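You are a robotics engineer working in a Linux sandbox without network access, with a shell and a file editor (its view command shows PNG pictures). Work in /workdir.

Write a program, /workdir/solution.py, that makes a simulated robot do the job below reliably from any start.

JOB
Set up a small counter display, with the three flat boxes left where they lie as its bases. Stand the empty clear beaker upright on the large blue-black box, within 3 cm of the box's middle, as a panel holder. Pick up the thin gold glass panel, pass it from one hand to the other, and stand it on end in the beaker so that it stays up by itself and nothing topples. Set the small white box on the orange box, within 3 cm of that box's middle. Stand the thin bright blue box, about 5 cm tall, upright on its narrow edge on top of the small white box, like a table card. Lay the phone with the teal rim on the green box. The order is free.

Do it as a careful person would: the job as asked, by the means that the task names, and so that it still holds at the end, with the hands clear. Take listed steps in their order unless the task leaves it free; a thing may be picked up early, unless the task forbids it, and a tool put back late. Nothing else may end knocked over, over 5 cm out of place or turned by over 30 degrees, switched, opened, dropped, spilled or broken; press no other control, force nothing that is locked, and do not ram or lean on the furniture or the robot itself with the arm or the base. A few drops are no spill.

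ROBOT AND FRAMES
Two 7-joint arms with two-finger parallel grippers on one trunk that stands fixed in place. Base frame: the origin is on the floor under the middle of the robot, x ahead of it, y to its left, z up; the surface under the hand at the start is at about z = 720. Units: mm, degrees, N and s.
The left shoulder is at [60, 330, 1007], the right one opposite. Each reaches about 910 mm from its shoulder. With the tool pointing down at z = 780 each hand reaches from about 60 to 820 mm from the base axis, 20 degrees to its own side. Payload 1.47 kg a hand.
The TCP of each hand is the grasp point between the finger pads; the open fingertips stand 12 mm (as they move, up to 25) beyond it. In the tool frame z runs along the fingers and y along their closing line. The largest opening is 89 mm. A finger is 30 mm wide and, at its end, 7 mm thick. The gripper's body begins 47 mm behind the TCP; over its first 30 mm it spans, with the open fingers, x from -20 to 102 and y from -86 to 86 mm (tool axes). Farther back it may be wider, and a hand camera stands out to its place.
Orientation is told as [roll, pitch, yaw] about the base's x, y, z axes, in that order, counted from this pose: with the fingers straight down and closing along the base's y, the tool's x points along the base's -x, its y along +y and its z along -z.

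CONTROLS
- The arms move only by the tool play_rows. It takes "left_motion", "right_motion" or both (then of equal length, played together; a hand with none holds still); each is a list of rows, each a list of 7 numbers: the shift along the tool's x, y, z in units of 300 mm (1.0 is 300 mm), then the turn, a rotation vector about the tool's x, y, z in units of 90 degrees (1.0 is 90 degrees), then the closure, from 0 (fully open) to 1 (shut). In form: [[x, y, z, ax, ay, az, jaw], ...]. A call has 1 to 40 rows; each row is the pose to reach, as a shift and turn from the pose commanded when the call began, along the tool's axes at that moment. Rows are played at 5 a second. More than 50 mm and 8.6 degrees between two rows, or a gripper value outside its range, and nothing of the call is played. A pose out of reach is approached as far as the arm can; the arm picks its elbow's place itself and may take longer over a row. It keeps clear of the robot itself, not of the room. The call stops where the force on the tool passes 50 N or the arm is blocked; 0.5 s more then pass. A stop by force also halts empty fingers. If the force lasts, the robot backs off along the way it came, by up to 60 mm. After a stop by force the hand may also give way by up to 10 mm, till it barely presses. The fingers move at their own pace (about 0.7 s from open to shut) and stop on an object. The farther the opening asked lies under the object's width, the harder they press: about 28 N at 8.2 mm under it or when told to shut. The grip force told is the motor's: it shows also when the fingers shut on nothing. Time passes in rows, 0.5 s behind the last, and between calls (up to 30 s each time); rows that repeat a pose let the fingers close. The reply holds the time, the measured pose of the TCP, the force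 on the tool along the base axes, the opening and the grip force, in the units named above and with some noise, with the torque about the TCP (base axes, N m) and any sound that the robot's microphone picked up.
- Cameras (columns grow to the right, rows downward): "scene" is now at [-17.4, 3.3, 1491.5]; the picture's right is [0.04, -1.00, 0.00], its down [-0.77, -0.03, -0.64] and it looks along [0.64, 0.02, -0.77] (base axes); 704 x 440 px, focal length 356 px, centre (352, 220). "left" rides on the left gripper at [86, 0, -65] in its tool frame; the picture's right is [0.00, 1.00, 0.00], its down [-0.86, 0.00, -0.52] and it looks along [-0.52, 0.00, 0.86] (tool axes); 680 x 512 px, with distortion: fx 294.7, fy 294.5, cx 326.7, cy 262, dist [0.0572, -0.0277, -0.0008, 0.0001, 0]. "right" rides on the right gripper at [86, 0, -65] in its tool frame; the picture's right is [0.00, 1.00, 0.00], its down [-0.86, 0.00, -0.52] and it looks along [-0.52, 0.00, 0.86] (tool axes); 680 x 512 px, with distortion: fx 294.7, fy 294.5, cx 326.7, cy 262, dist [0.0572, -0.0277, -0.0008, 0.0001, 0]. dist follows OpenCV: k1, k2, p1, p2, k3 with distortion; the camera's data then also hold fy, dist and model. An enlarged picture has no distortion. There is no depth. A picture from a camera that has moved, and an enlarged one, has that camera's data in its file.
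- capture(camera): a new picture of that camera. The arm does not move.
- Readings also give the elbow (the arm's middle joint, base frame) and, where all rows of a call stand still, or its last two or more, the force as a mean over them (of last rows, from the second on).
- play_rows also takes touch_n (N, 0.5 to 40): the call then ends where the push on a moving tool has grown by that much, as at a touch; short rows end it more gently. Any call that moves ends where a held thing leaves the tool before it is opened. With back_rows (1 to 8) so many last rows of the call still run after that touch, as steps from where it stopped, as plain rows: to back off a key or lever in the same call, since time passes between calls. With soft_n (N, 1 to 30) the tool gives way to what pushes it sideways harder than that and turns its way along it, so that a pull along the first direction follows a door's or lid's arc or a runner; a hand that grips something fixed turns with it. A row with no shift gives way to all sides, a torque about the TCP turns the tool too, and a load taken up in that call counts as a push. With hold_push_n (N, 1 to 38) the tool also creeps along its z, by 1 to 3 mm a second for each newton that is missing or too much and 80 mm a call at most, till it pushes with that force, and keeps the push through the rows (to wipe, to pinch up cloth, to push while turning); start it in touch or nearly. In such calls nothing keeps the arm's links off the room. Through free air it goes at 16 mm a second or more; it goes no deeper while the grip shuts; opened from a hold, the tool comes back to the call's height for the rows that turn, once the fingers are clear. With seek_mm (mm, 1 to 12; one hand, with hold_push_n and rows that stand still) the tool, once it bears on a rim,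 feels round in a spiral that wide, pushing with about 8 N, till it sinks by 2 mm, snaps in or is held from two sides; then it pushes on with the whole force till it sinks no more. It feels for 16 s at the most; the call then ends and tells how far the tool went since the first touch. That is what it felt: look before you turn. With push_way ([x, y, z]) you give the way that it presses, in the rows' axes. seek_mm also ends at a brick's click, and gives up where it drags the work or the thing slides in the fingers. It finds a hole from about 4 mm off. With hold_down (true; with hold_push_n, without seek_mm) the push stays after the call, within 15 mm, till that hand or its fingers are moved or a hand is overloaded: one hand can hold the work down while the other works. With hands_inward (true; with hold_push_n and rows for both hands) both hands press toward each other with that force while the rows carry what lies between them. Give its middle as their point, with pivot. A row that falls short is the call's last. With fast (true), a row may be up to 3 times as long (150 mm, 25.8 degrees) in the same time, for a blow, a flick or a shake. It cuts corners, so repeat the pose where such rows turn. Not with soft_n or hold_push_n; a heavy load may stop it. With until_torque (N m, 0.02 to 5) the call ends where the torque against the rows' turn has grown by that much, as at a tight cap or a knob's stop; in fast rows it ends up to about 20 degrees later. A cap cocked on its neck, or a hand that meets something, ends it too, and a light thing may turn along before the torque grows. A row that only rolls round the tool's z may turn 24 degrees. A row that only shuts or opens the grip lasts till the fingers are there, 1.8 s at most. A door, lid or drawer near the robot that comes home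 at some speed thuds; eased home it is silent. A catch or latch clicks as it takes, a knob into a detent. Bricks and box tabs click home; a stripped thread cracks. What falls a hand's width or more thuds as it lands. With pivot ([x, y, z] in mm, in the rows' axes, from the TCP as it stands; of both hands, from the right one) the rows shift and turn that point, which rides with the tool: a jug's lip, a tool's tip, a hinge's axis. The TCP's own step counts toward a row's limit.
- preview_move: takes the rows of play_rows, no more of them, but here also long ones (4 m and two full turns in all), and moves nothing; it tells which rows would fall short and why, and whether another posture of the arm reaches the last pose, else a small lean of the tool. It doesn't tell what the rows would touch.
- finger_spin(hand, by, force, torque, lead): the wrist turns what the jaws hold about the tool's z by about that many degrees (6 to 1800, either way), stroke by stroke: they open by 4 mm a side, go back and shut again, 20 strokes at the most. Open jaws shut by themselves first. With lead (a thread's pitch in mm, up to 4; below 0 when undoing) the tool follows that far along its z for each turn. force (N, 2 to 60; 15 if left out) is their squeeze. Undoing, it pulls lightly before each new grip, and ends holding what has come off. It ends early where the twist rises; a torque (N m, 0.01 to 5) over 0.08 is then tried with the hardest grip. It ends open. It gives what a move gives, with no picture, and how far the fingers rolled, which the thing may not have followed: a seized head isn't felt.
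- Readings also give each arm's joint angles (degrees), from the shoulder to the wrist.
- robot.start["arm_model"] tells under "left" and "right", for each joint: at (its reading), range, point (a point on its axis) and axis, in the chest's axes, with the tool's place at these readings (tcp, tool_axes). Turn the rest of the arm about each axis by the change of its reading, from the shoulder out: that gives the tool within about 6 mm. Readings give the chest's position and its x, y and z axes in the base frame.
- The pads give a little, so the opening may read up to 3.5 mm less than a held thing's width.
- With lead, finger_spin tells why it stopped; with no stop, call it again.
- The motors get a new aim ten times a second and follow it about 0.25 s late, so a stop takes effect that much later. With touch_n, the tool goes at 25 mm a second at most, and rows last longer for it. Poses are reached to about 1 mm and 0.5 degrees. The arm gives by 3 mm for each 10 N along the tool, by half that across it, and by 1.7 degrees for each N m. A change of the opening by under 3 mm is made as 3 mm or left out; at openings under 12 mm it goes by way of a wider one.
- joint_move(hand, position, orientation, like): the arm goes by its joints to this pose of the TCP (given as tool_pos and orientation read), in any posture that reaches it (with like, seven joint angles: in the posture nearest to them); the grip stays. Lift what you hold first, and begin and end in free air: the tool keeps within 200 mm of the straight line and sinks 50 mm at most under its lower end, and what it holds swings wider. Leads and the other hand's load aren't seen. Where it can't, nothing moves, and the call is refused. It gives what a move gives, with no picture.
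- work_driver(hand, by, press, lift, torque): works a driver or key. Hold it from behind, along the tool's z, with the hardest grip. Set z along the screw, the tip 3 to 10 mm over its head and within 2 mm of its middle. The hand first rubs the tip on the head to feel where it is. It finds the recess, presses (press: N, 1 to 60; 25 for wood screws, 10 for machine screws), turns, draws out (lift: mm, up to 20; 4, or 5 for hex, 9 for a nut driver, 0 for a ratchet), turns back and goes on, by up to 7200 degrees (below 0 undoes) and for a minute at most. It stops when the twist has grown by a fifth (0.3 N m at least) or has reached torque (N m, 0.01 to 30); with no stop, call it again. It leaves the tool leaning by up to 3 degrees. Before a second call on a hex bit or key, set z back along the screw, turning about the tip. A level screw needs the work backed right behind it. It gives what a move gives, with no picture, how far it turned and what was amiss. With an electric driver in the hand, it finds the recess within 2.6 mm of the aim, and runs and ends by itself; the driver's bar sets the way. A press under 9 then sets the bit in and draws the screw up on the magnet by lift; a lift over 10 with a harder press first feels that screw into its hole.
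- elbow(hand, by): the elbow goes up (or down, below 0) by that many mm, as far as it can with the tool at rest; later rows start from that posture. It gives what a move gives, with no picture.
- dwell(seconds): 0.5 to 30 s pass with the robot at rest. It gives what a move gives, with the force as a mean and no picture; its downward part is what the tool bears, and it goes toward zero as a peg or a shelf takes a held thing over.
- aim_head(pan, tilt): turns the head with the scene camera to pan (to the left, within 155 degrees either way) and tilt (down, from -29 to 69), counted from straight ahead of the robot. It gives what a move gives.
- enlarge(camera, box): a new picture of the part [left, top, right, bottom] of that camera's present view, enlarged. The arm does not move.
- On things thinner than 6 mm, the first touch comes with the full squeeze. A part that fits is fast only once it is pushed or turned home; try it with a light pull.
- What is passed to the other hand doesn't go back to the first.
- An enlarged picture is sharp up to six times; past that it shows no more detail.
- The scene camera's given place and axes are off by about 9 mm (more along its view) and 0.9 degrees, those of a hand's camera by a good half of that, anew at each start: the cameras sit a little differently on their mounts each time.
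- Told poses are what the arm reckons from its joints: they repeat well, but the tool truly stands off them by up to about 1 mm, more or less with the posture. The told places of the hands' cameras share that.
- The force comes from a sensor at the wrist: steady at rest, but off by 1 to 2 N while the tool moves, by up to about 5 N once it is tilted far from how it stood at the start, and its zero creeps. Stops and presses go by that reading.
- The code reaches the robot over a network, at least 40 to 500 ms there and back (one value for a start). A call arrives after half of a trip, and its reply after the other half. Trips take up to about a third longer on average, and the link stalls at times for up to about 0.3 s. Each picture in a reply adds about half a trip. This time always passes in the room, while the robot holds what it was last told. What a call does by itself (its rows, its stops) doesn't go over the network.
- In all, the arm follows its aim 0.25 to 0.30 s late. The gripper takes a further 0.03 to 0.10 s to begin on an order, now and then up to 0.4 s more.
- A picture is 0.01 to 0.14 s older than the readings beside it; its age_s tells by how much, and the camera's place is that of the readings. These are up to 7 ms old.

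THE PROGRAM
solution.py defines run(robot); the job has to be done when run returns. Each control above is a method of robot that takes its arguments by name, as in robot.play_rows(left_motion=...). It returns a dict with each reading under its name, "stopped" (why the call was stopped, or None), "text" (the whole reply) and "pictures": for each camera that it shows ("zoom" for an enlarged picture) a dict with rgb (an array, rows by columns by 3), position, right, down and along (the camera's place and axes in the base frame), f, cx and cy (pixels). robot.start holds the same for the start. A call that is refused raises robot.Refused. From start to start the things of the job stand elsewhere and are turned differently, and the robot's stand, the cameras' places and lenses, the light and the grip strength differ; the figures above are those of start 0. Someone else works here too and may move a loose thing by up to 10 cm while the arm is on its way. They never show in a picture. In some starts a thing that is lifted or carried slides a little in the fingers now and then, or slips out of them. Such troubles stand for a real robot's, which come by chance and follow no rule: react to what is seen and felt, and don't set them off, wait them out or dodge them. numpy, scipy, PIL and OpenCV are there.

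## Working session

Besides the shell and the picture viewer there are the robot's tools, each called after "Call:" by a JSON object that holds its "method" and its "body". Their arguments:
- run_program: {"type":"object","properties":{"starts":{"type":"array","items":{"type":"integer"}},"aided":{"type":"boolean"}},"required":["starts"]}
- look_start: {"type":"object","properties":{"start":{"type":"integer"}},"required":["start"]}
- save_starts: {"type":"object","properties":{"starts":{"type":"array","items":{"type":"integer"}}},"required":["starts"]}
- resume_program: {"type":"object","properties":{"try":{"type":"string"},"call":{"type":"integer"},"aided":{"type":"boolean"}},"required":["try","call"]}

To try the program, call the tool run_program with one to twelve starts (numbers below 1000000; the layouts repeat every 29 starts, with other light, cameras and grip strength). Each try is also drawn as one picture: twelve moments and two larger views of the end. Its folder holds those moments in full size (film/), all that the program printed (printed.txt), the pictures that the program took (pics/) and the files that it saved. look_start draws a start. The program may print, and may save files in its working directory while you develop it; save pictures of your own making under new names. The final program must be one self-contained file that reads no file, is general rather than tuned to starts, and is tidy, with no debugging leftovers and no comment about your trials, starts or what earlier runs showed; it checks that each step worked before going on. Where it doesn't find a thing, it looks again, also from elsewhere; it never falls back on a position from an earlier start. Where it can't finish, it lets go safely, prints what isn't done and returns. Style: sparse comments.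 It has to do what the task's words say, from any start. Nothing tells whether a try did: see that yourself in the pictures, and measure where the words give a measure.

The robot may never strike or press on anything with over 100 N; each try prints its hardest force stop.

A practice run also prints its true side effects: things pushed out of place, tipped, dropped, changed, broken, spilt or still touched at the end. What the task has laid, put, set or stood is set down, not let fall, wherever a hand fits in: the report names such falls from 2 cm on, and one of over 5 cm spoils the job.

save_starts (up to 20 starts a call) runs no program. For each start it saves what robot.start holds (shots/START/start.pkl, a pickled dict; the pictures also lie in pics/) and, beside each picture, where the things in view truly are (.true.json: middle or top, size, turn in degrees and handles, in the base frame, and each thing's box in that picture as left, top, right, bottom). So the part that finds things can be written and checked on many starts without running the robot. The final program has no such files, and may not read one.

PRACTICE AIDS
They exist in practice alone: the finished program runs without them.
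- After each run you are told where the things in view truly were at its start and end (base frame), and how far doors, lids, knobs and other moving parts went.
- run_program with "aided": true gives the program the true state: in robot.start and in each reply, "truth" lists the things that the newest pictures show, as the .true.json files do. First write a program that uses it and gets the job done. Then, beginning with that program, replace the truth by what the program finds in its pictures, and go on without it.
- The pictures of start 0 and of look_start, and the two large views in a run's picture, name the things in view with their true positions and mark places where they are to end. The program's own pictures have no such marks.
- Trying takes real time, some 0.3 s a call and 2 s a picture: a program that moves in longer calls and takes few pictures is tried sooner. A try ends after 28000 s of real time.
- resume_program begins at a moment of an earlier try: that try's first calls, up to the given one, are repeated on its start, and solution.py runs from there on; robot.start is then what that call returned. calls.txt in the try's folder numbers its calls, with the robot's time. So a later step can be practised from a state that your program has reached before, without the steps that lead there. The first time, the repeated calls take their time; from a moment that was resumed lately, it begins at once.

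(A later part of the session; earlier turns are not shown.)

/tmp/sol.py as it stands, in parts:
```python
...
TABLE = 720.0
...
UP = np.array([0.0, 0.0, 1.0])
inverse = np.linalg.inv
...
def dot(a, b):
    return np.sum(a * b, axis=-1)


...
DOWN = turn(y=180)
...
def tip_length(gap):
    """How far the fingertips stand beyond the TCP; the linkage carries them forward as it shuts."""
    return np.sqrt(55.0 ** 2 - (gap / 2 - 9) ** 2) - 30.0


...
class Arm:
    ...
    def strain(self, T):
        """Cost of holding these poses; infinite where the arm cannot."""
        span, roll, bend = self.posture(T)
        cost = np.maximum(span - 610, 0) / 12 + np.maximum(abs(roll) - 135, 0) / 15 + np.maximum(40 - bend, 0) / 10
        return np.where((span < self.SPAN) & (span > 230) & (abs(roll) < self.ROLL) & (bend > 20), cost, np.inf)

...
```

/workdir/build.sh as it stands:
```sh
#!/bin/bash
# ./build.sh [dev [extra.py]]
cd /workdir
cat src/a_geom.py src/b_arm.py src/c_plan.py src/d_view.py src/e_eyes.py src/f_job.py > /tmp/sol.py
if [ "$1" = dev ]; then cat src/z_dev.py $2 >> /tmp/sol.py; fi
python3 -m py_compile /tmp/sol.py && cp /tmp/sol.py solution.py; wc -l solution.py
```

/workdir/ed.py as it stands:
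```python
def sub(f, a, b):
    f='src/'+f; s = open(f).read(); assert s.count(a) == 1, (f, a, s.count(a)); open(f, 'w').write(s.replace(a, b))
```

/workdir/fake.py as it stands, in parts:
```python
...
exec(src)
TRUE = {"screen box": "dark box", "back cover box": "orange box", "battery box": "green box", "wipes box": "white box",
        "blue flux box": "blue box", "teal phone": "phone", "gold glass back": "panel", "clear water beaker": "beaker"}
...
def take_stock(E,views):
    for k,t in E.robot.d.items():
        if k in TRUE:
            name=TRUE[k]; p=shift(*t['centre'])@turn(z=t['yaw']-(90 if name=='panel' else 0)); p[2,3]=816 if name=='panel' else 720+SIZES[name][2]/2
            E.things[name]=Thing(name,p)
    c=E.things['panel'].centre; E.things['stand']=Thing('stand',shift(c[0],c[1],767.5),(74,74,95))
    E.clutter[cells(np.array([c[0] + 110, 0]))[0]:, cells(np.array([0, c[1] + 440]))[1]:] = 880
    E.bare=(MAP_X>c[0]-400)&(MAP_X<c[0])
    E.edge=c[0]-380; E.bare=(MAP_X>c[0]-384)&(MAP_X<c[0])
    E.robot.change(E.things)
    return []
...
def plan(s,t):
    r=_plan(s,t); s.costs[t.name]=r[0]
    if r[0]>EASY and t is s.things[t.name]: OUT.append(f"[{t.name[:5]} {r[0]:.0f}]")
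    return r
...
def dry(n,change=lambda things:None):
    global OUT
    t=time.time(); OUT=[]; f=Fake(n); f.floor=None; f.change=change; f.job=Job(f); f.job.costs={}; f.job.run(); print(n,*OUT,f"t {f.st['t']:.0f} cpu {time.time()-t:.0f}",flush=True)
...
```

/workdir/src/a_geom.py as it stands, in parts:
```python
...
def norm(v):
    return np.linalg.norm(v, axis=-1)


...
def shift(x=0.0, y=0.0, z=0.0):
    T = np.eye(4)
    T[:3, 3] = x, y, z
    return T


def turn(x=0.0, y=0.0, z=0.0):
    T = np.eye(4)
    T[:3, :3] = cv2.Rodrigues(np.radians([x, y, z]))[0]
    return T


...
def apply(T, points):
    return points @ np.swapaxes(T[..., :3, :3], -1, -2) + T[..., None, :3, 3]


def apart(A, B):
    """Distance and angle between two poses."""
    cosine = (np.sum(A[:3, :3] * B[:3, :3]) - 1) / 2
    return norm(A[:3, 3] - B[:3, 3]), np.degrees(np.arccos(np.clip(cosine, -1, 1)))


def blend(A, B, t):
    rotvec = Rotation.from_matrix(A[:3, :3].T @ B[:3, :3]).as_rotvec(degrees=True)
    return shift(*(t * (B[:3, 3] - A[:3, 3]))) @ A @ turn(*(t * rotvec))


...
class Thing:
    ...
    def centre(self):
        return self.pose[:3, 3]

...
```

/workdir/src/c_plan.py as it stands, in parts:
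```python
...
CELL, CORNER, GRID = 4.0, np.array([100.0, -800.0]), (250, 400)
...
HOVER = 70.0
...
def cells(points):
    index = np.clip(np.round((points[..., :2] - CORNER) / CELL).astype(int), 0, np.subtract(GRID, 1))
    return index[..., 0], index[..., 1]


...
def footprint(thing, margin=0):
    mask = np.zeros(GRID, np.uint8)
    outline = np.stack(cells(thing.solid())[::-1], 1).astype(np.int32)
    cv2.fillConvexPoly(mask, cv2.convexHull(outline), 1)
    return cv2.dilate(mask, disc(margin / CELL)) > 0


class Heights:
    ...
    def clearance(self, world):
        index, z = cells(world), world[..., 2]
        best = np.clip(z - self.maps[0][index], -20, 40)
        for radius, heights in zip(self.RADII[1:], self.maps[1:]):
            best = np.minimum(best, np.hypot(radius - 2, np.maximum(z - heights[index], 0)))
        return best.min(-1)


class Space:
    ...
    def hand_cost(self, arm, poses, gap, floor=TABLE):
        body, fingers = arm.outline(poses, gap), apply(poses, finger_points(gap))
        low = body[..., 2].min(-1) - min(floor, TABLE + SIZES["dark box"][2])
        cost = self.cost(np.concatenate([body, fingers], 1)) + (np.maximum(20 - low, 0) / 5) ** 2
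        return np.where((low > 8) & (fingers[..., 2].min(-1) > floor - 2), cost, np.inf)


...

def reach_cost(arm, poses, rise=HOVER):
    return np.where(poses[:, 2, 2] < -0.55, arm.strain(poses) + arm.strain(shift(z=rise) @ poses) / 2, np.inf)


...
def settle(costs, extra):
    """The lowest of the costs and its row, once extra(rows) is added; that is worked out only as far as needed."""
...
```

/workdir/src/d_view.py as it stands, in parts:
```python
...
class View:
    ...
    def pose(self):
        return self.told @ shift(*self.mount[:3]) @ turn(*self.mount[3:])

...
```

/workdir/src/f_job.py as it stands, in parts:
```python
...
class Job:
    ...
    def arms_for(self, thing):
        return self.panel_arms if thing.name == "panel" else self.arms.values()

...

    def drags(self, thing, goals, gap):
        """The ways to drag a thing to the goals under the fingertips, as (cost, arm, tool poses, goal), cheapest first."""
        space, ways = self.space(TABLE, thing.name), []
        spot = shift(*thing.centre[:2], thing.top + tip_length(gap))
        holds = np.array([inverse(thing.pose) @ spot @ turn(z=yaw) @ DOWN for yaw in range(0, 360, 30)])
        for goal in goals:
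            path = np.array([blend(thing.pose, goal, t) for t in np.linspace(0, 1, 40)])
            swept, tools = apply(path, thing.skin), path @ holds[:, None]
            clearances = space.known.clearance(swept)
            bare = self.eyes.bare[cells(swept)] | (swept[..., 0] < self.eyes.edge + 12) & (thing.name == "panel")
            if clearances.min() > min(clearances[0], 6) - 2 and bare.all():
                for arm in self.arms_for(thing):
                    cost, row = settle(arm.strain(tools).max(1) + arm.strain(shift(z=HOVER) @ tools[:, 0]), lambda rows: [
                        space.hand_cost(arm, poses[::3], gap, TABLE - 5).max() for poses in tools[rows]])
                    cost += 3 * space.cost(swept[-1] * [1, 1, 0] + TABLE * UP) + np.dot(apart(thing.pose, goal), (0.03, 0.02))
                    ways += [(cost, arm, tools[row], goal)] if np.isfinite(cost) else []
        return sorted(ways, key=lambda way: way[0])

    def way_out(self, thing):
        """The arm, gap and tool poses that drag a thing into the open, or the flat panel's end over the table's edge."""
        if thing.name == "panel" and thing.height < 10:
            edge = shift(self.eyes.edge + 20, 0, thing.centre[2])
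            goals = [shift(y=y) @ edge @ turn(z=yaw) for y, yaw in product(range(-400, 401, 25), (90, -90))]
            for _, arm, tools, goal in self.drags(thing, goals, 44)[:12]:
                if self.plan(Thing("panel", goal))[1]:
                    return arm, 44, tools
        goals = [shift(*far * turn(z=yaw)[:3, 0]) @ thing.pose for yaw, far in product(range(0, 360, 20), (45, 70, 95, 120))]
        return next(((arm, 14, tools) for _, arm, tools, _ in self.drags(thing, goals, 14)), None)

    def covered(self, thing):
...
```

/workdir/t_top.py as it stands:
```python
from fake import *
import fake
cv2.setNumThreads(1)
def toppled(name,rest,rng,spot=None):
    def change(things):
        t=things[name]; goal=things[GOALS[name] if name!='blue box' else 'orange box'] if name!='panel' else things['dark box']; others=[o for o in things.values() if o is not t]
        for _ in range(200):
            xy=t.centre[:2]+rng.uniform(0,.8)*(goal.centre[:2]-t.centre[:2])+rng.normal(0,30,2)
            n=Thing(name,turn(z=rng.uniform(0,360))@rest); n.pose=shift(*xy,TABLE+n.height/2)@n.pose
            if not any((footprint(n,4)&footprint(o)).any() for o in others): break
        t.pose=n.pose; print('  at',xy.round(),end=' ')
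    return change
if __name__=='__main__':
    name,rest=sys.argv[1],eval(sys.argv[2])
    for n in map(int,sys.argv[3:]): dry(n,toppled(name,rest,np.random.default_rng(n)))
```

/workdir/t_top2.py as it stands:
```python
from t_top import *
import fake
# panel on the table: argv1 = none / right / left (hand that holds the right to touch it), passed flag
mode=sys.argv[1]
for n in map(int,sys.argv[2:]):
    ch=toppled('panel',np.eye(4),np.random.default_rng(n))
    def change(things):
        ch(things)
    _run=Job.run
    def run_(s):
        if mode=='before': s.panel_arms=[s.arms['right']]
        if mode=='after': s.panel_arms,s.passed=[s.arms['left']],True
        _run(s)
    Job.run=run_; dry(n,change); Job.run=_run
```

```bash
cd /workdir; export OMP_NUM_THREADS=1 OPENBLAS_NUM_THREADS=1; cp -r src src_020; python3 - <<'E'
from ed import sub
sub('f_job.py','''    def drags(self, thing, goals, gap):
        """The ways to drag a thing to the goals under the fingertips, as (cost, arm, tool poses, goal), cheapest first."""
        space, ways = self.space(TABLE, thing.name), []
        spot = shift(*thing.centre[:2], thing.top + tip_length(gap))
        holds = np.array([inverse(thing.pose) @ spot @ turn(z=yaw) @ DOWN for yaw in range(0, 360, 30)])
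        for goal in goals:
            path = np.array([blend(thing.pose, goal, t) for t in np.linspace(0, 1, 40)])
            swept, tools = apply(path, thing.skin), path @ holds[:, None]
            clearances = space.known.clearance(swept)
            bare = self.eyes.bare[cells(swept)] | (swept[..., 0] < self.eyes.edge + 12) & (thing.name == "panel")
            if clearances.min() > min(clearances[0], 6) - 2 and bare.all():
                for arm in self.arms_for(thing):
                    cost, row = settle(arm.strain(tools).max(1) + arm.strain(shift(z=HOVER) @ tools[:, 0]), lambda rows: [
                        space.hand_cost(arm, poses[::3], gap, TABLE - 5).max() for poses in tools[rows]])
                    cost += 3 * space.cost(swept[-1] * [1, 1, 0] + TABLE * UP) + np.dot(apart(thing.pose, goal), (0.03, 0.02))
                    ways += [(cost, arm, tools[row], goal)] if np.isfinite(cost) else []
        return sorted(ways, key=lambda way: way[0])

    def way_out(self, thing):
        """The arm, gap and tool poses that drag a thing into the open, or the flat panel's end over the table's edge."""
        if thing.name == "panel" and thing.height < 10:
            edge = shift(self.eyes.edge + 20, 0, thing.centre[2])
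            goals = [shift(y=y) @ edge @ turn(z=yaw) for y, yaw in product(range(-400, 401, 25), (90, -90))]
            for _, arm, tools, goal in self.drags(thing, goals, 44)[:12]:
                if self.plan(Thing("panel", goal))[1]:
                    return arm, 44, tools
        goals = [shift(*far * turn(z=yaw)[:3, 0]) @ thing.pose for yaw, far in product(range(0, 360, 20), (45, 70, 95, 120))]
        return next(((arm, 14, tools) for _, arm, tools, _ in self.drags(thing, goals, 14)), None)
''','''    def drags(self, thing, courses, gap):
        """The ways to drag a thing under the fingertips through two poses each, as (cost, arm, tool poses, end)."""
        space, ways = self.space(TABLE, thing.name), []
        spot = shift(*thing.centre[:2], thing.top + tip_length(gap))
        holds = np.array([inverse(thing.pose) @ spot @ turn(z=yaw) @ DOWN for yaw in range(0, 360, 30)])
        for stop, end in courses:
            legs = (thing.pose, stop), (stop, end)
            path = np.array([blend(*leg, t) for leg in legs for t in np.linspace(0, 1, 20)])
            swept, tools = apply(path, thing.skin), path @ holds[:, None]
            clearances = space.known.clearance(swept)
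            bare = self.eyes.bare[cells(swept)] | (swept[..., 0] < self.eyes.edge + 12) & (thing.name == "panel")
            if clearances.min() > min(clearances[0], 6) - 2 and bare.all():
                effort = sum(np.dot(apart(*leg), (0.03, 0.02)) for leg in legs) + np.maximum(12 - clearances, 0).mean()
                effort += 3 * space.cost(swept[-1] * [1, 1, 0] + TABLE * UP)
                for arm in self.arms_for(thing):
                    cost, row = settle(arm.strain(tools).max(1) + arm.strain(shift(z=HOVER) @ tools[:, 0]), lambda rows: [
                        space.hand_cost(arm, poses[::3], gap, TABLE - 5).max() for poses in tools[rows]])
                    ways += [(cost + effort, arm, tools[row], end)] if np.isfinite(cost) else []
        return sorted(ways, key=lambda way: way[0])

    def way_out(self, thing):
        """The arm, gap and tool poses that drag a thing into the open, or the flat panel's end over the table's edge."""
        if thing.name == "panel" and thing.height < 10:
            ends = [shift(self.eyes.edge + 20, y, thing.centre[2]) @ turn(z=yaw)
                    for y, yaw in product(range(-400, 401, 40), (90, -90))]
            courses = [(shift(back) @ end, end) for end, back in product(ends, range(60, 421, 60))]
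            for _, arm, tools, end in self.drags(thing, courses, 44)[:30]:
                if self.plan(Thing("panel", end))[1]:
                    return arm, 44, tools
        ends = [shift(*far * turn(z=yaw)[:3, 0]) @ thing.pose for yaw, far in product(range(0, 360, 20), (45, 70, 95, 120))]
        courses = [(blend(thing.pose, end, 0.5), end) for end in ends
                   if all(norm(end[:2, 3] - place) > 40 for place in self.tried[thing.name])]
        return next(((arm, 14, tools) for _, arm, tools, _ in self.drags(thing, courses, 14)), None)
''')
E
sed -i 's/E.edge=c\[0\]-380; E.bare=(MAP_X>c\[0\]-384)&(MAP_X<c\[0\])/E.edge=c[0]-380; E.bare=(MAP_X>c[0]-384)\&(MAP_X<c[0]+110)/' fake.py
(timeout 570 python3 t_top2.py before $(seq 0 13) > o1.txt 2>&1 &) ; timeout 570 python3 t_top2.py after $(seq 14 28) > o2.txt 2>&1; sleep 3; cat o1.txt o2.txt | sed 's/| \(beak\|phone\|white\|blue\)[^|[]*//g' | cut -c1-230
```

```text
  at [621. -43.] Not done: the panel is not in its place at the beaker.
0 [panel inf] | drag r [621. -43.]>[613. -87.] [panel inf] | drag r [613. -87.]>[ 605. -131.] [panel inf] | drag r [ 605. -131.]>[ 640. -160.] [panel inf] | drag r [ 640. -160.]>[ 674. -189.] [panel inf] | drag r [ 674. -189.]>[ 6
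  at [578.  11.] 1 [panel inf] | drag r [578.  11.]>[370. -80.] | panel r 5.7 (1.7)  t 253 cpu 6
  at [661.  13.] 2 [panel inf] | drag r [661.  13.]>[ 420. -120.] | panel r 4.4 (0.7)  t 252 cpu 6
  at [545.   3.] Not done: the panel is not in its place at the beaker.
3 [panel inf] | drag r [545.   3.]>[552.  47.] [panel inf] | drag r [552.  47.]>[587.  76.] [panel inf] | drag r [587.  76.]>[545.  91.] [panel inf] | drag r [545.  91.]>[552. 136.] [panel inf] | drag r [552. 136.]>[518. 164.] [pa
  at [595. -48.] Not done: the panel is not in its place at the beaker.
4 [panel inf] | drag r [595. -48.]>[603. -92.] [panel inf] | drag r [603. -92.]>[ 611. -137.] [panel inf] | drag r [ 611. -137.]>[ 645. -166.] [panel inf] | drag r [ 645. -166.]>[ 680. -194.] [panel inf] | drag r [ 680. -194.]>[ 6
  at [671. -29.] 5 [panel inf] | drag r [671. -29.]>[ 420. -160.] | panel r 4.5 (0.7)  t 257 cpu 7
  at [728. -68.] Not done: the panel is not in its place at the beaker.
6 [panel inf] [panel inf] t 160 cpu 6
  at [690.   1.] Not done: the panel is not in its place at the beaker.
7 [panel inf] [panel inf] t 172 cpu 6
  at [646. -70.] 8 [phone 13] [phone 13] [phone 13] [panel inf] [panel inf] | drag r [646. -70.]>[420. -80.] | panel r 4.2 (0.7)  t 251 cpu 7
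  at [508.  26.] 14 [panel inf] | drag l [508.  26.]>[370. -40.] | panel l 7.0 (4.5)  t 235 cpu 7
  at [656. -46.] 15 [panel inf] | drag l [656. -46.]>[ 420. -160.] | panel l 5.6 (4.5)  t 245 cpu 7
  at [622.  68.] 16 [panel inf] | drag l [622.  68.]>[ 420. -120.] | panel l 6.0 (4.5)  t 224 cpu 7
  at [688. -76.] Not done: the panel is not in its place at the beaker.
17 [panel inf] [panel inf] t 157 cpu 6
  at [597. -53.] 18 [510, -150, 724] [panel inf] | drag l [597. -53.]>[ 370. -160.] | panel l 5.4 (4.5)  t 261 cpu 8
  at [ 730. -127.] Not done: the panel is not in its place at the beaker.
19 [panel inf] [panel inf] t 175 cpu 6
  at [684. -54.] Not done: the panel is not in its place at the beaker.
20 [panel inf] [panel inf] t 165 cpu 6
  at [526. -61.] 21 [panel inf] | drag l [526. -61.]>[ 320. -160.] | panel l 5.3 (4.5)  t 237 cpu 8
  at [727. -41.] Not done: the panel is not in its place at the beaker.
22 [panel inf] [panel inf] t 164 cpu 7
  at [471. -55.] 23 [panel inf] | drag l [470. -55.]>[ 270. -200.] | panel l 5.2 (4.5)  t 234 cpu 8
  at [584.  21.] 24 [phone 21] [phone 21] [phone 21] [panel inf] [panel inf] | drag l [584.  21.]>[ 370. -160.] | panel l 5.4 (4.5)  t 219 cpu 7
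  at [496.   0.] 25 [panel inf] | drag l [496.   0.]>[370. -40.] | panel l 7.0 (4.5)  t 227 cpu 7
  at [641.  -8.] 26 [panel inf] | drag l [641.  -8.]>[ 420. -160.] | panel l 5.6 (4.5)  t 218 cpu 9
  at [ 640. -111.] Not done: the panel is not in its place at the beaker.
27 [panel inf] [panel inf] t 163 cpu 6
  at [ 643. -121.] Not done: the panel is not in its place at the beaker.
28 [panel inf] [panel inf] t 170 cpu 6
```

```bash
cd /workdir; export OMP_NUM_THREADS=1 OPENBLAS_NUM_THREADS=1; cat o1.txt | tail -8 | cut -c1-150; cat > t_top3.py <<'E'
from t_top import *
import fake
tiles=[]
class Stop(Exception): pass
def way_out(s,thing):
    img=np.zeros((*GRID,3),np.uint8); img[s.eyes.bare>0]=90
    col={'dark box':(0,0,0),'orange box':(0,140,255),'green box':(0,200,0),'stand':(255,255,255),'panel':(0,255,255),'beaker':(255,200,200)}
    for n,t in s.things.items(): img[footprint(t)]=col.get(n,(255,0,0))
    img=np.ascontiguousarray(img[::-1,::-1][60:250,80:320]); cv2.putText(img,str(N),(5,15),0,.5,(255,255,255)); tiles.append(cv2.resize(img,None,fx=1.6,fy=1.6)); raise Stop
Job.way_out=way_out
for N in map(int,sys.argv[1:]):
    try: dry(N,toppled('panel',np.eye(4),np.random.default_rng(N)))
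    except Stop: pass
while len(tiles)%4: tiles.append(0*tiles[0])
cv2.imwrite('v/m.png',np.vstack([np.hstack(tiles[k:k+4]) for k in range(0,len(tiles),4)]))
E
python3 t_top3.py 0 3 4 6 7 17 19 20 22 27 28 14 >/dev/null
```

```text
4 | beake l 0.0 (0.0)  | phone r 11.7 (0.8)  | white l 0.2 (0.2)  | blue  l 0.2 (0.2)  [panel inf] | drag r [595. -48.]>[603. -92.] [panel inf] | drag
  at [671. -29.] 5 | beake r 0.0 (0.0)  | phone r 1.4 (0.8)  | white l 1.0 (0.0)  | blue  l 0.2 (0.0)  [panel inf] | drag r [671. -29.]>[ 420. -160.] 
  at [728. -68.] Not done: the panel is not in its place at the beaker.
6 | beake l 0.0 (0.0)  | phone l 0.2 (0.2)  | white l 1.3 (0.8)  | blue  l 0.1 (0.0)  [panel inf] [panel inf] t 160 cpu 6
  at [690.   1.] Not done: the panel is not in its place at the beaker.
7 | beake r 0.0 (0.0)  | phone l 8.9 (5.1)  | white l 0.2 (0.2)  | blue  l 0.0 (0.0)  [panel inf] [panel inf] t 172 cpu 6
  at [646. -70.] 8 | beake r 0.0 (0.0)  [phone 13] | white l 0.9 (0.2)  [phone 13] | blue  l 0.2 (0.2)  [phone 13] [panel inf] | phone l 13.3 (7.8)  [
  at [678. -90.] 9 | beake r 0.0 (0.0)  | phone r 10.2 (2.6)  | white l 2.5 (0.8)  | blue  l 0.0 (0.0)  [panel inf] | drag r [678. -90.]>[ 420. -120.]
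```

View /workdir/v/m.png

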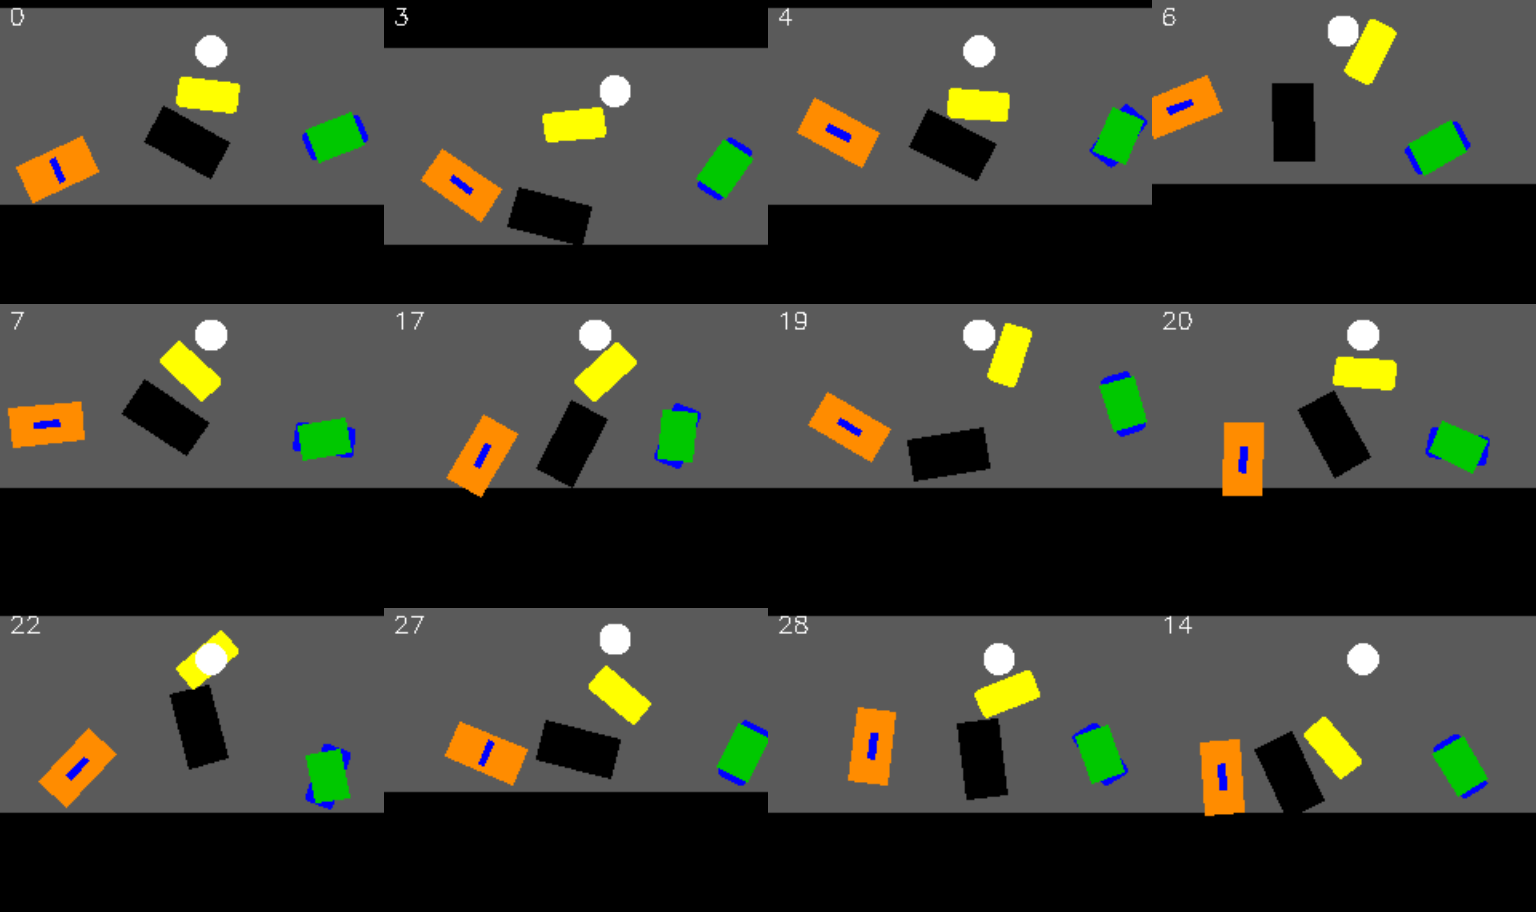

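```bash
cd /workdir; export OMP_NUM_THREADS=1 OPENBLAS_NUM_THREADS=1; python3 - <<'E'
from ed import sub
sub('f_job.py','''        spot = shift(*thing.centre[:2], thing.top + tip_length(gap))
        holds = np.array([inverse(thing.pose) @ spot @ turn(z=yaw) @ DOWN for yaw in range(0, 360, 30)])
''','''        holds, hold_costs = presses(thing, gap)
''')
sub('f_job.py','''                    cost, row = settle(arm.strain(tools).max(1) + arm.strain(shift(z=HOVER) @ tools[:, 0]), lambda rows: [
                        space.hand_cost(arm, poses[::3], gap, TABLE - 5).max() for poses in tools[rows]])
''','''                    costs = hold_costs + arm.strain(tools[:, ::3]).max(1) + reach_cost(arm, tools[:, 0])
                    cost, row = settle(costs, lambda rows: [
                        space.hand_cost(arm, poses, gap, TABLE - 5).max() for poses in tools[rows, ::3]])
''')
sub('c_plan.py','''def reach_cost(arm''','''def presses(thing, gap):
    """Poses, in the thing's frame, in which the fingertips bear on its top, and their costs."""
    poses, costs = [], []
    for slide, yaw, lean in product((0, -35, 35) if thing.name == "panel" else (0,), range(0, 360, 30), (0, -25, 25)):
        spot = shift(*(thing.centre + slide * thing.pose[:3, 1])[:2], thing.top + 15 * np.sin(np.radians(abs(lean))))
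        poses.append(inverse(thing.pose) @ spot @ turn(z=yaw) @ turn(y=180 + lean) @ shift(z=-tip_length(gap)))
        costs.append(abs(slide) / 20 + abs(lean) / 12)
    return np.array(poses), np.array(costs)


def reach_cost(arm''')
E
(timeout 570 python3 t_top2.py before 0 3 4 6 7 10 11 12 13 > o1.txt 2>&1 &) ; timeout 570 python3 t_top2.py after 17 19 20 22 27 28 > o2.txt 2>&1; sleep 40; cat o1.txt o2.txt | sed 's/| \(beak\|phone\|white\|blue\)[^|[]*//g' | cut -c1-230
```

```text
  at [621. -43.] 0 [panel inf] | drag r [625.  -8.]>[ 405. -200.] | panel r 6.1 (1.7)  t 256 cpu 5
  at [545.   3.] 3 [panel inf] | drag r [540.  11.]>[ 279. -116.] | panel r 6.7 (1.3)  t 258 cpu 6
  at [595. -48.] 4 [panel inf] | drag r [598. -13.]>[ 405. -160.] | panel r 6.0 (1.7)  t 271 cpu 6
  at [728. -68.] 6 [panel inf] | drag r [728. -78.]>[424.  -9.] | panel r 3.8 (0.7)  t 246 cpu 7
  at [690.   1.] 7 [panel inf] | drag r [666. -24.]>[ 385. -160.] | panel r 4.5 (0.7)  t 258 cpu 7
  at [ 627. -161.] 10 [panel inf] | drag r [ 626. -161.]>[ 420. -240.] | panel r 4.9 (0.7)  t 257 cpu 7
  at [579.  33.] 11 [panel inf] | drag r [579.  33.]>[370. -80.] | panel r 5.7 (1.7)  t 240 cpu 7
  at [631.  24.] Not done: the panel is not in its place at the beaker.
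12 [panel inf] | drag r [631.  24.]>[619.  93.] [panel inf] | drag r [610.  98.]>[644.  69.] [panel inf] | drag r [653.  53.]>[661.  98.] [panel inf] | drag r [661.  98.]>[627. 127.] [panel inf] | drag r [616. 137.]>[658. 153.] [p
  at [693.  44.] 13 [panel inf] | drag r [684.  49.]>[422. -30.] | panel r 4.0 (0.7)  t 237 cpu 7
  at [688. -76.] 17 [panel inf] | drag l [665. -39.]>[657. -84.] [panel inf] | drag l [ 670. -120.]>[ 635. -149.] [panel inf] | drag l [ 622. -112.]>[ 630. -157.] [panel inf] | drag l [ 620. -167.]>[ 378. -127.] | panel l 6.0 (4.5
  at [ 730. -127.] 19 [panel inf] | drag l [ 687. -116.]>[ 376. -163.] | panel l 5.6 (4.5)  t 228 cpu 6
  at [684. -54.] 20 [panel inf] | drag l [676. -80.]>[ 393. -114.] | panel l 6.0 (4.5)  t 235 cpu 6
  at [727. -41.] Not done: the panel is not in its place at the beaker.
22 [panel inf] [panel inf] t 164 cpu 14
  at [ 640. -111.] 27 [panel inf] | drag l [ 617. -128.]>[ 393. -234.] | panel l 5.2 (4.5)  t 223 cpu 7
  at [ 643. -121.] 28 [panel inf] | drag l [ 647. -148.]>[ 343. -194.] | panel l 5.2 (4.5)  t 230 cpu 6
```

```bash
cd /workdir; export OMP_NUM_THREADS=1 OPENBLAS_NUM_THREADS=1; (timeout 570 python3 fake.py $(seq 0 14) > o1.txt 2>&1 &) ; timeout 570 python3 fake.py $(seq 15 28) > o2.txt 2>&1; sleep 15; cat o1.txt o2.txt | cut -c1-200
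```

```text
0 | beake l 0.0 (0.0)  [phone 36] | white l 0.3 (0.2)  [phone 36] | blue  l 0.2 (0.2)  [phone 36] | panel r 5.6 (0.8)  [phone 14] | phone l 13.6 (3.8) -> [510, -175, 724] | phone r 1.2 (0.2)  t 254 cp
1 | beake l 0.0 (0.0)  [phone 14] | white l 0.2 (0.2)  [phone 14] | blue  l 0.2 (0.2)  [phone 14] | panel r 7.0 (2.3)  | phone r 9.6 (4.8)  t 226 cpu 8
2 | beake r 0.0 (0.0)  | phone l 2.7 (0.8)  | white l 0.2 (0.2)  | blue  l 0.2 (0.2)  [panel 14] | panel r 13.5 (5.8)  t 223 cpu 5
3 | beake l 0.0 (0.0)  | phone l 4.0 (2.6)  | white l 0.5 (0.2)  | blue  l 0.8 (0.0)  | panel r 2.8 (0.2)  t 228 cpu 10
4 | beake l 0.0 (0.0)  [phone 25] | white l 0.2 (0.2)  [phone 25] | blue  l 0.2 (0.2)  [phone 25] | panel r 5.6 (0.8)  [phone 14] | phone l 14.4 (0.9) -> [560, -150, 724] | phone r 0.2 (0.2)  t 260 cp
5 | beake r 0.0 (0.0)  | phone r 1.4 (0.8)  | white l 1.0 (0.0)  | blue  l 0.2 (0.0)  [panel 14] | panel r 13.5 (5.8)  t 227 cpu 5
6 | beake l 0.0 (0.0)  | phone l 1.7 (0.9)  | white l 1.3 (0.8)  | blue  l 0.1 (0.0)  [panel 16] | panel r 15.8 (7.2)  t 222 cpu 5
7 | beake r 0.0 (0.0)  | white l 0.2 (0.2)  | blue  l 0.0 (0.0)  [panel 14] | panel r 13.5 (5.8)  | phone l 8.5 (5.1)  t 229 cpu 6
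8 | beake r 0.0 (0.0)  [phone 13] | white l 0.9 (0.2)  [phone 13] | blue  l 0.2 (0.2)  [phone 13] [panel 14] | panel r 13.5 (5.8)  [phone 13] | phone l 13.3 (7.8)  t 223 cpu 7
9 | beake r 0.0 (0.0)  | phone r 10.2 (2.6)  | white l 2.5 (0.8)  | blue  l 0.0 (0.0)  | panel r 11.8 (4.7)  t 230 cpu 6
10 | beake r 0.1 (0.0)  | white l 0.2 (0.2)  | blue  l 0.2 (0.0)  | panel r 11.5 (6.8)  | phone r 9.3 (0.9)  t 239 cpu 8
11 | beake l 0.0 (0.0)  | phone l 0.8 (0.2)  | white l 0.4 (0.2)  | blue  l 0.2 (0.2)  | panel l 7.0 (2.3)  t 210 cpu 8
12 | beake l 0.0 (0.0)  | phone r 2.3 (1.6)  | white l 0.2 (0.2)  | blue  l 0.8 (0.0)  | panel r 5.6 (0.8)  t 240 cpu 9
13 | beake l 0.0 (0.0)  | phone l 4.2 (3.1)  | white l 0.5 (0.2)  | blue  l 0.2 (0.2)  [panel 16] | panel r 15.8 (7.2)  t 213 cpu 4
15 | beake r 0.0 (0.0)  | phone l 2.3 (1.6)  | white l 0.2 (0.2)  | blue  l 8.6 (6.1)  [panel 14] | panel r 13.5 (5.8)  t 237 cpu 5
16 | beake r 0.0 (0.0)  [phone 15] | white l 0.2 (0.2)  [phone 15] | blue  l 0.2 (0.2)  [phone 15] [panel 14] | panel r 13.5 (5.8)  | phone r 5.8 (5.1)  t 225 cpu 6
17 | beake r 0.0 (0.0)  | phone l 1.8 (0.8)  | white l 0.2 (0.2)  | blue  l 0.2 (0.2)  [panel 14] | panel r 13.5 (5.8)  t 218 cpu 5
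18 | beake l 0.2 (0.2)  | phone l 6.6 (0.0) -> [560, -125, 724] | phone r 0.2 (0.2)  | white l 0.2 (0.2)  | blue  l 0.2 (0.2)  | panel r 4.4 (0.2)  t 266 cpu 7
19 | beake r 0.0 (0.0)  | phone r 1.5 (0.0)  | white l 0.2 (0.2)  | blue  l 2.0 (0.8)  [panel 14] | panel r 13.5 (5.8)  t 237 cpu 5
20 | beake r 0.0 (0.0)  | phone l 4.4 (1.9)  | white l 7.0 (0.0)  | blue  l 0.2 (0.2)  [panel 14] | panel r 13.5 (5.8)  t 226 cpu 5
21 | beake l 0.0 (0.0)  | phone l 3.3 (0.9)  | white r 0.7 (0.2)  | blue  l 0.2 (0.2)  | panel r 3.1 (0.2)  t 234 cpu 7
22 | beake l 0.0 (0.0)  | phone l 10.2 (3.2)  | white l 0.9 (0.2)  | blue  l 0.2 (0.2)  | panel r 5.7 (0.8)  t 230 cpu 8
23 | beake l 0.0 (0.0)  | white l 0.3 (0.2)  | blue  l 0.2 (0.2)  | panel r 2.8 (0.2)  | phone r 2.8 (1.9)  t 232 cpu 12
24 | beake l 0.0 (0.0)  [phone 21] | white l 0.4 (0.2)  [phone 21] | blue  l 0.2 (0.2)  [phone 21] | panel r 5.6 (0.8)  [phone 21] | phone l 21.5 (19.0)  t 224 cpu 8
25 | beake l 0.0 (0.0)  | phone r 0.9 (0.2)  | white l 0.7 (0.2)  | blue  l 0.2 (0.2)  | panel r 5.6 (0.8)  t 231 cpu 7
26 | beake r 0.0 (0.0)  | phone r 6.2 (2.0)  | white l 0.2 (0.2)  | blue  l 0.2 (0.2)  [panel 14] | panel r 13.5 (5.8)  t 219 cpu 5
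27 | beake r 0.0 (0.0)  | phone r 4.8 (3.1)  | white l 0.9 (0.2)  | blue  l 0.2 (0.2)  | panel r 11.8 (4.7)  t 227 cpu 6
28 | beake l 0.2 (0.2)  [phone 22] | white l 0.2 (0.2)  [phone 22] | blue  l 0.2 (0.0)  [phone 22] | panel r 4.4 (0.2)  [phone 26] | phone l 25.5 (19.7)  t 224 cpu 7
```

```bash
cd /workdir; export OMP_NUM_THREADS=1 OPENBLAS_NUM_THREADS=1; (timeout 550 python3 t_top.py "blue box" "turn(y=90)" $(seq 0 28) > o1.txt 2>&1 &) ; timeout 550 python3 t_top.py "blue box" "turn(x=90)" $(seq 0 28) > o2.txt 2>&1; sleep 20; for f in o1.txt o2.txt; do echo $f; grep -c cpu $f; grep -c "Not done" $f; grep -A1 "Not done" $f | sed 's/| \(beak\|phone\|white\|panel\)[^|[]*//g' | cut -c1-200; done
```

```text
o1.txt
24
0
o2.txt
29
0
```

```bash
cd /workdir; python3 mkinject.py "{0:('panel',False,'bare',0,110),15:('panel',False,'route',0.4,0),2:('panel',True,'bare',0,130),23:('panel',False,'route',0.6,0),3:('panel',False,'route',0.7,0),21:('panel',True,'route',0.3,0),17:('panel',False,'route',0.25,0),9:('panel',True,'route',0.12,0),5:('blue box',0,'bare',35,70),12:('beaker',0,'bare',55,100),25:('blue box',0,'route',0.7,0),27:('white box',0,'bare',40,80)}"; ./build.sh dev extra.py
```

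```text
1598 solution.py
```

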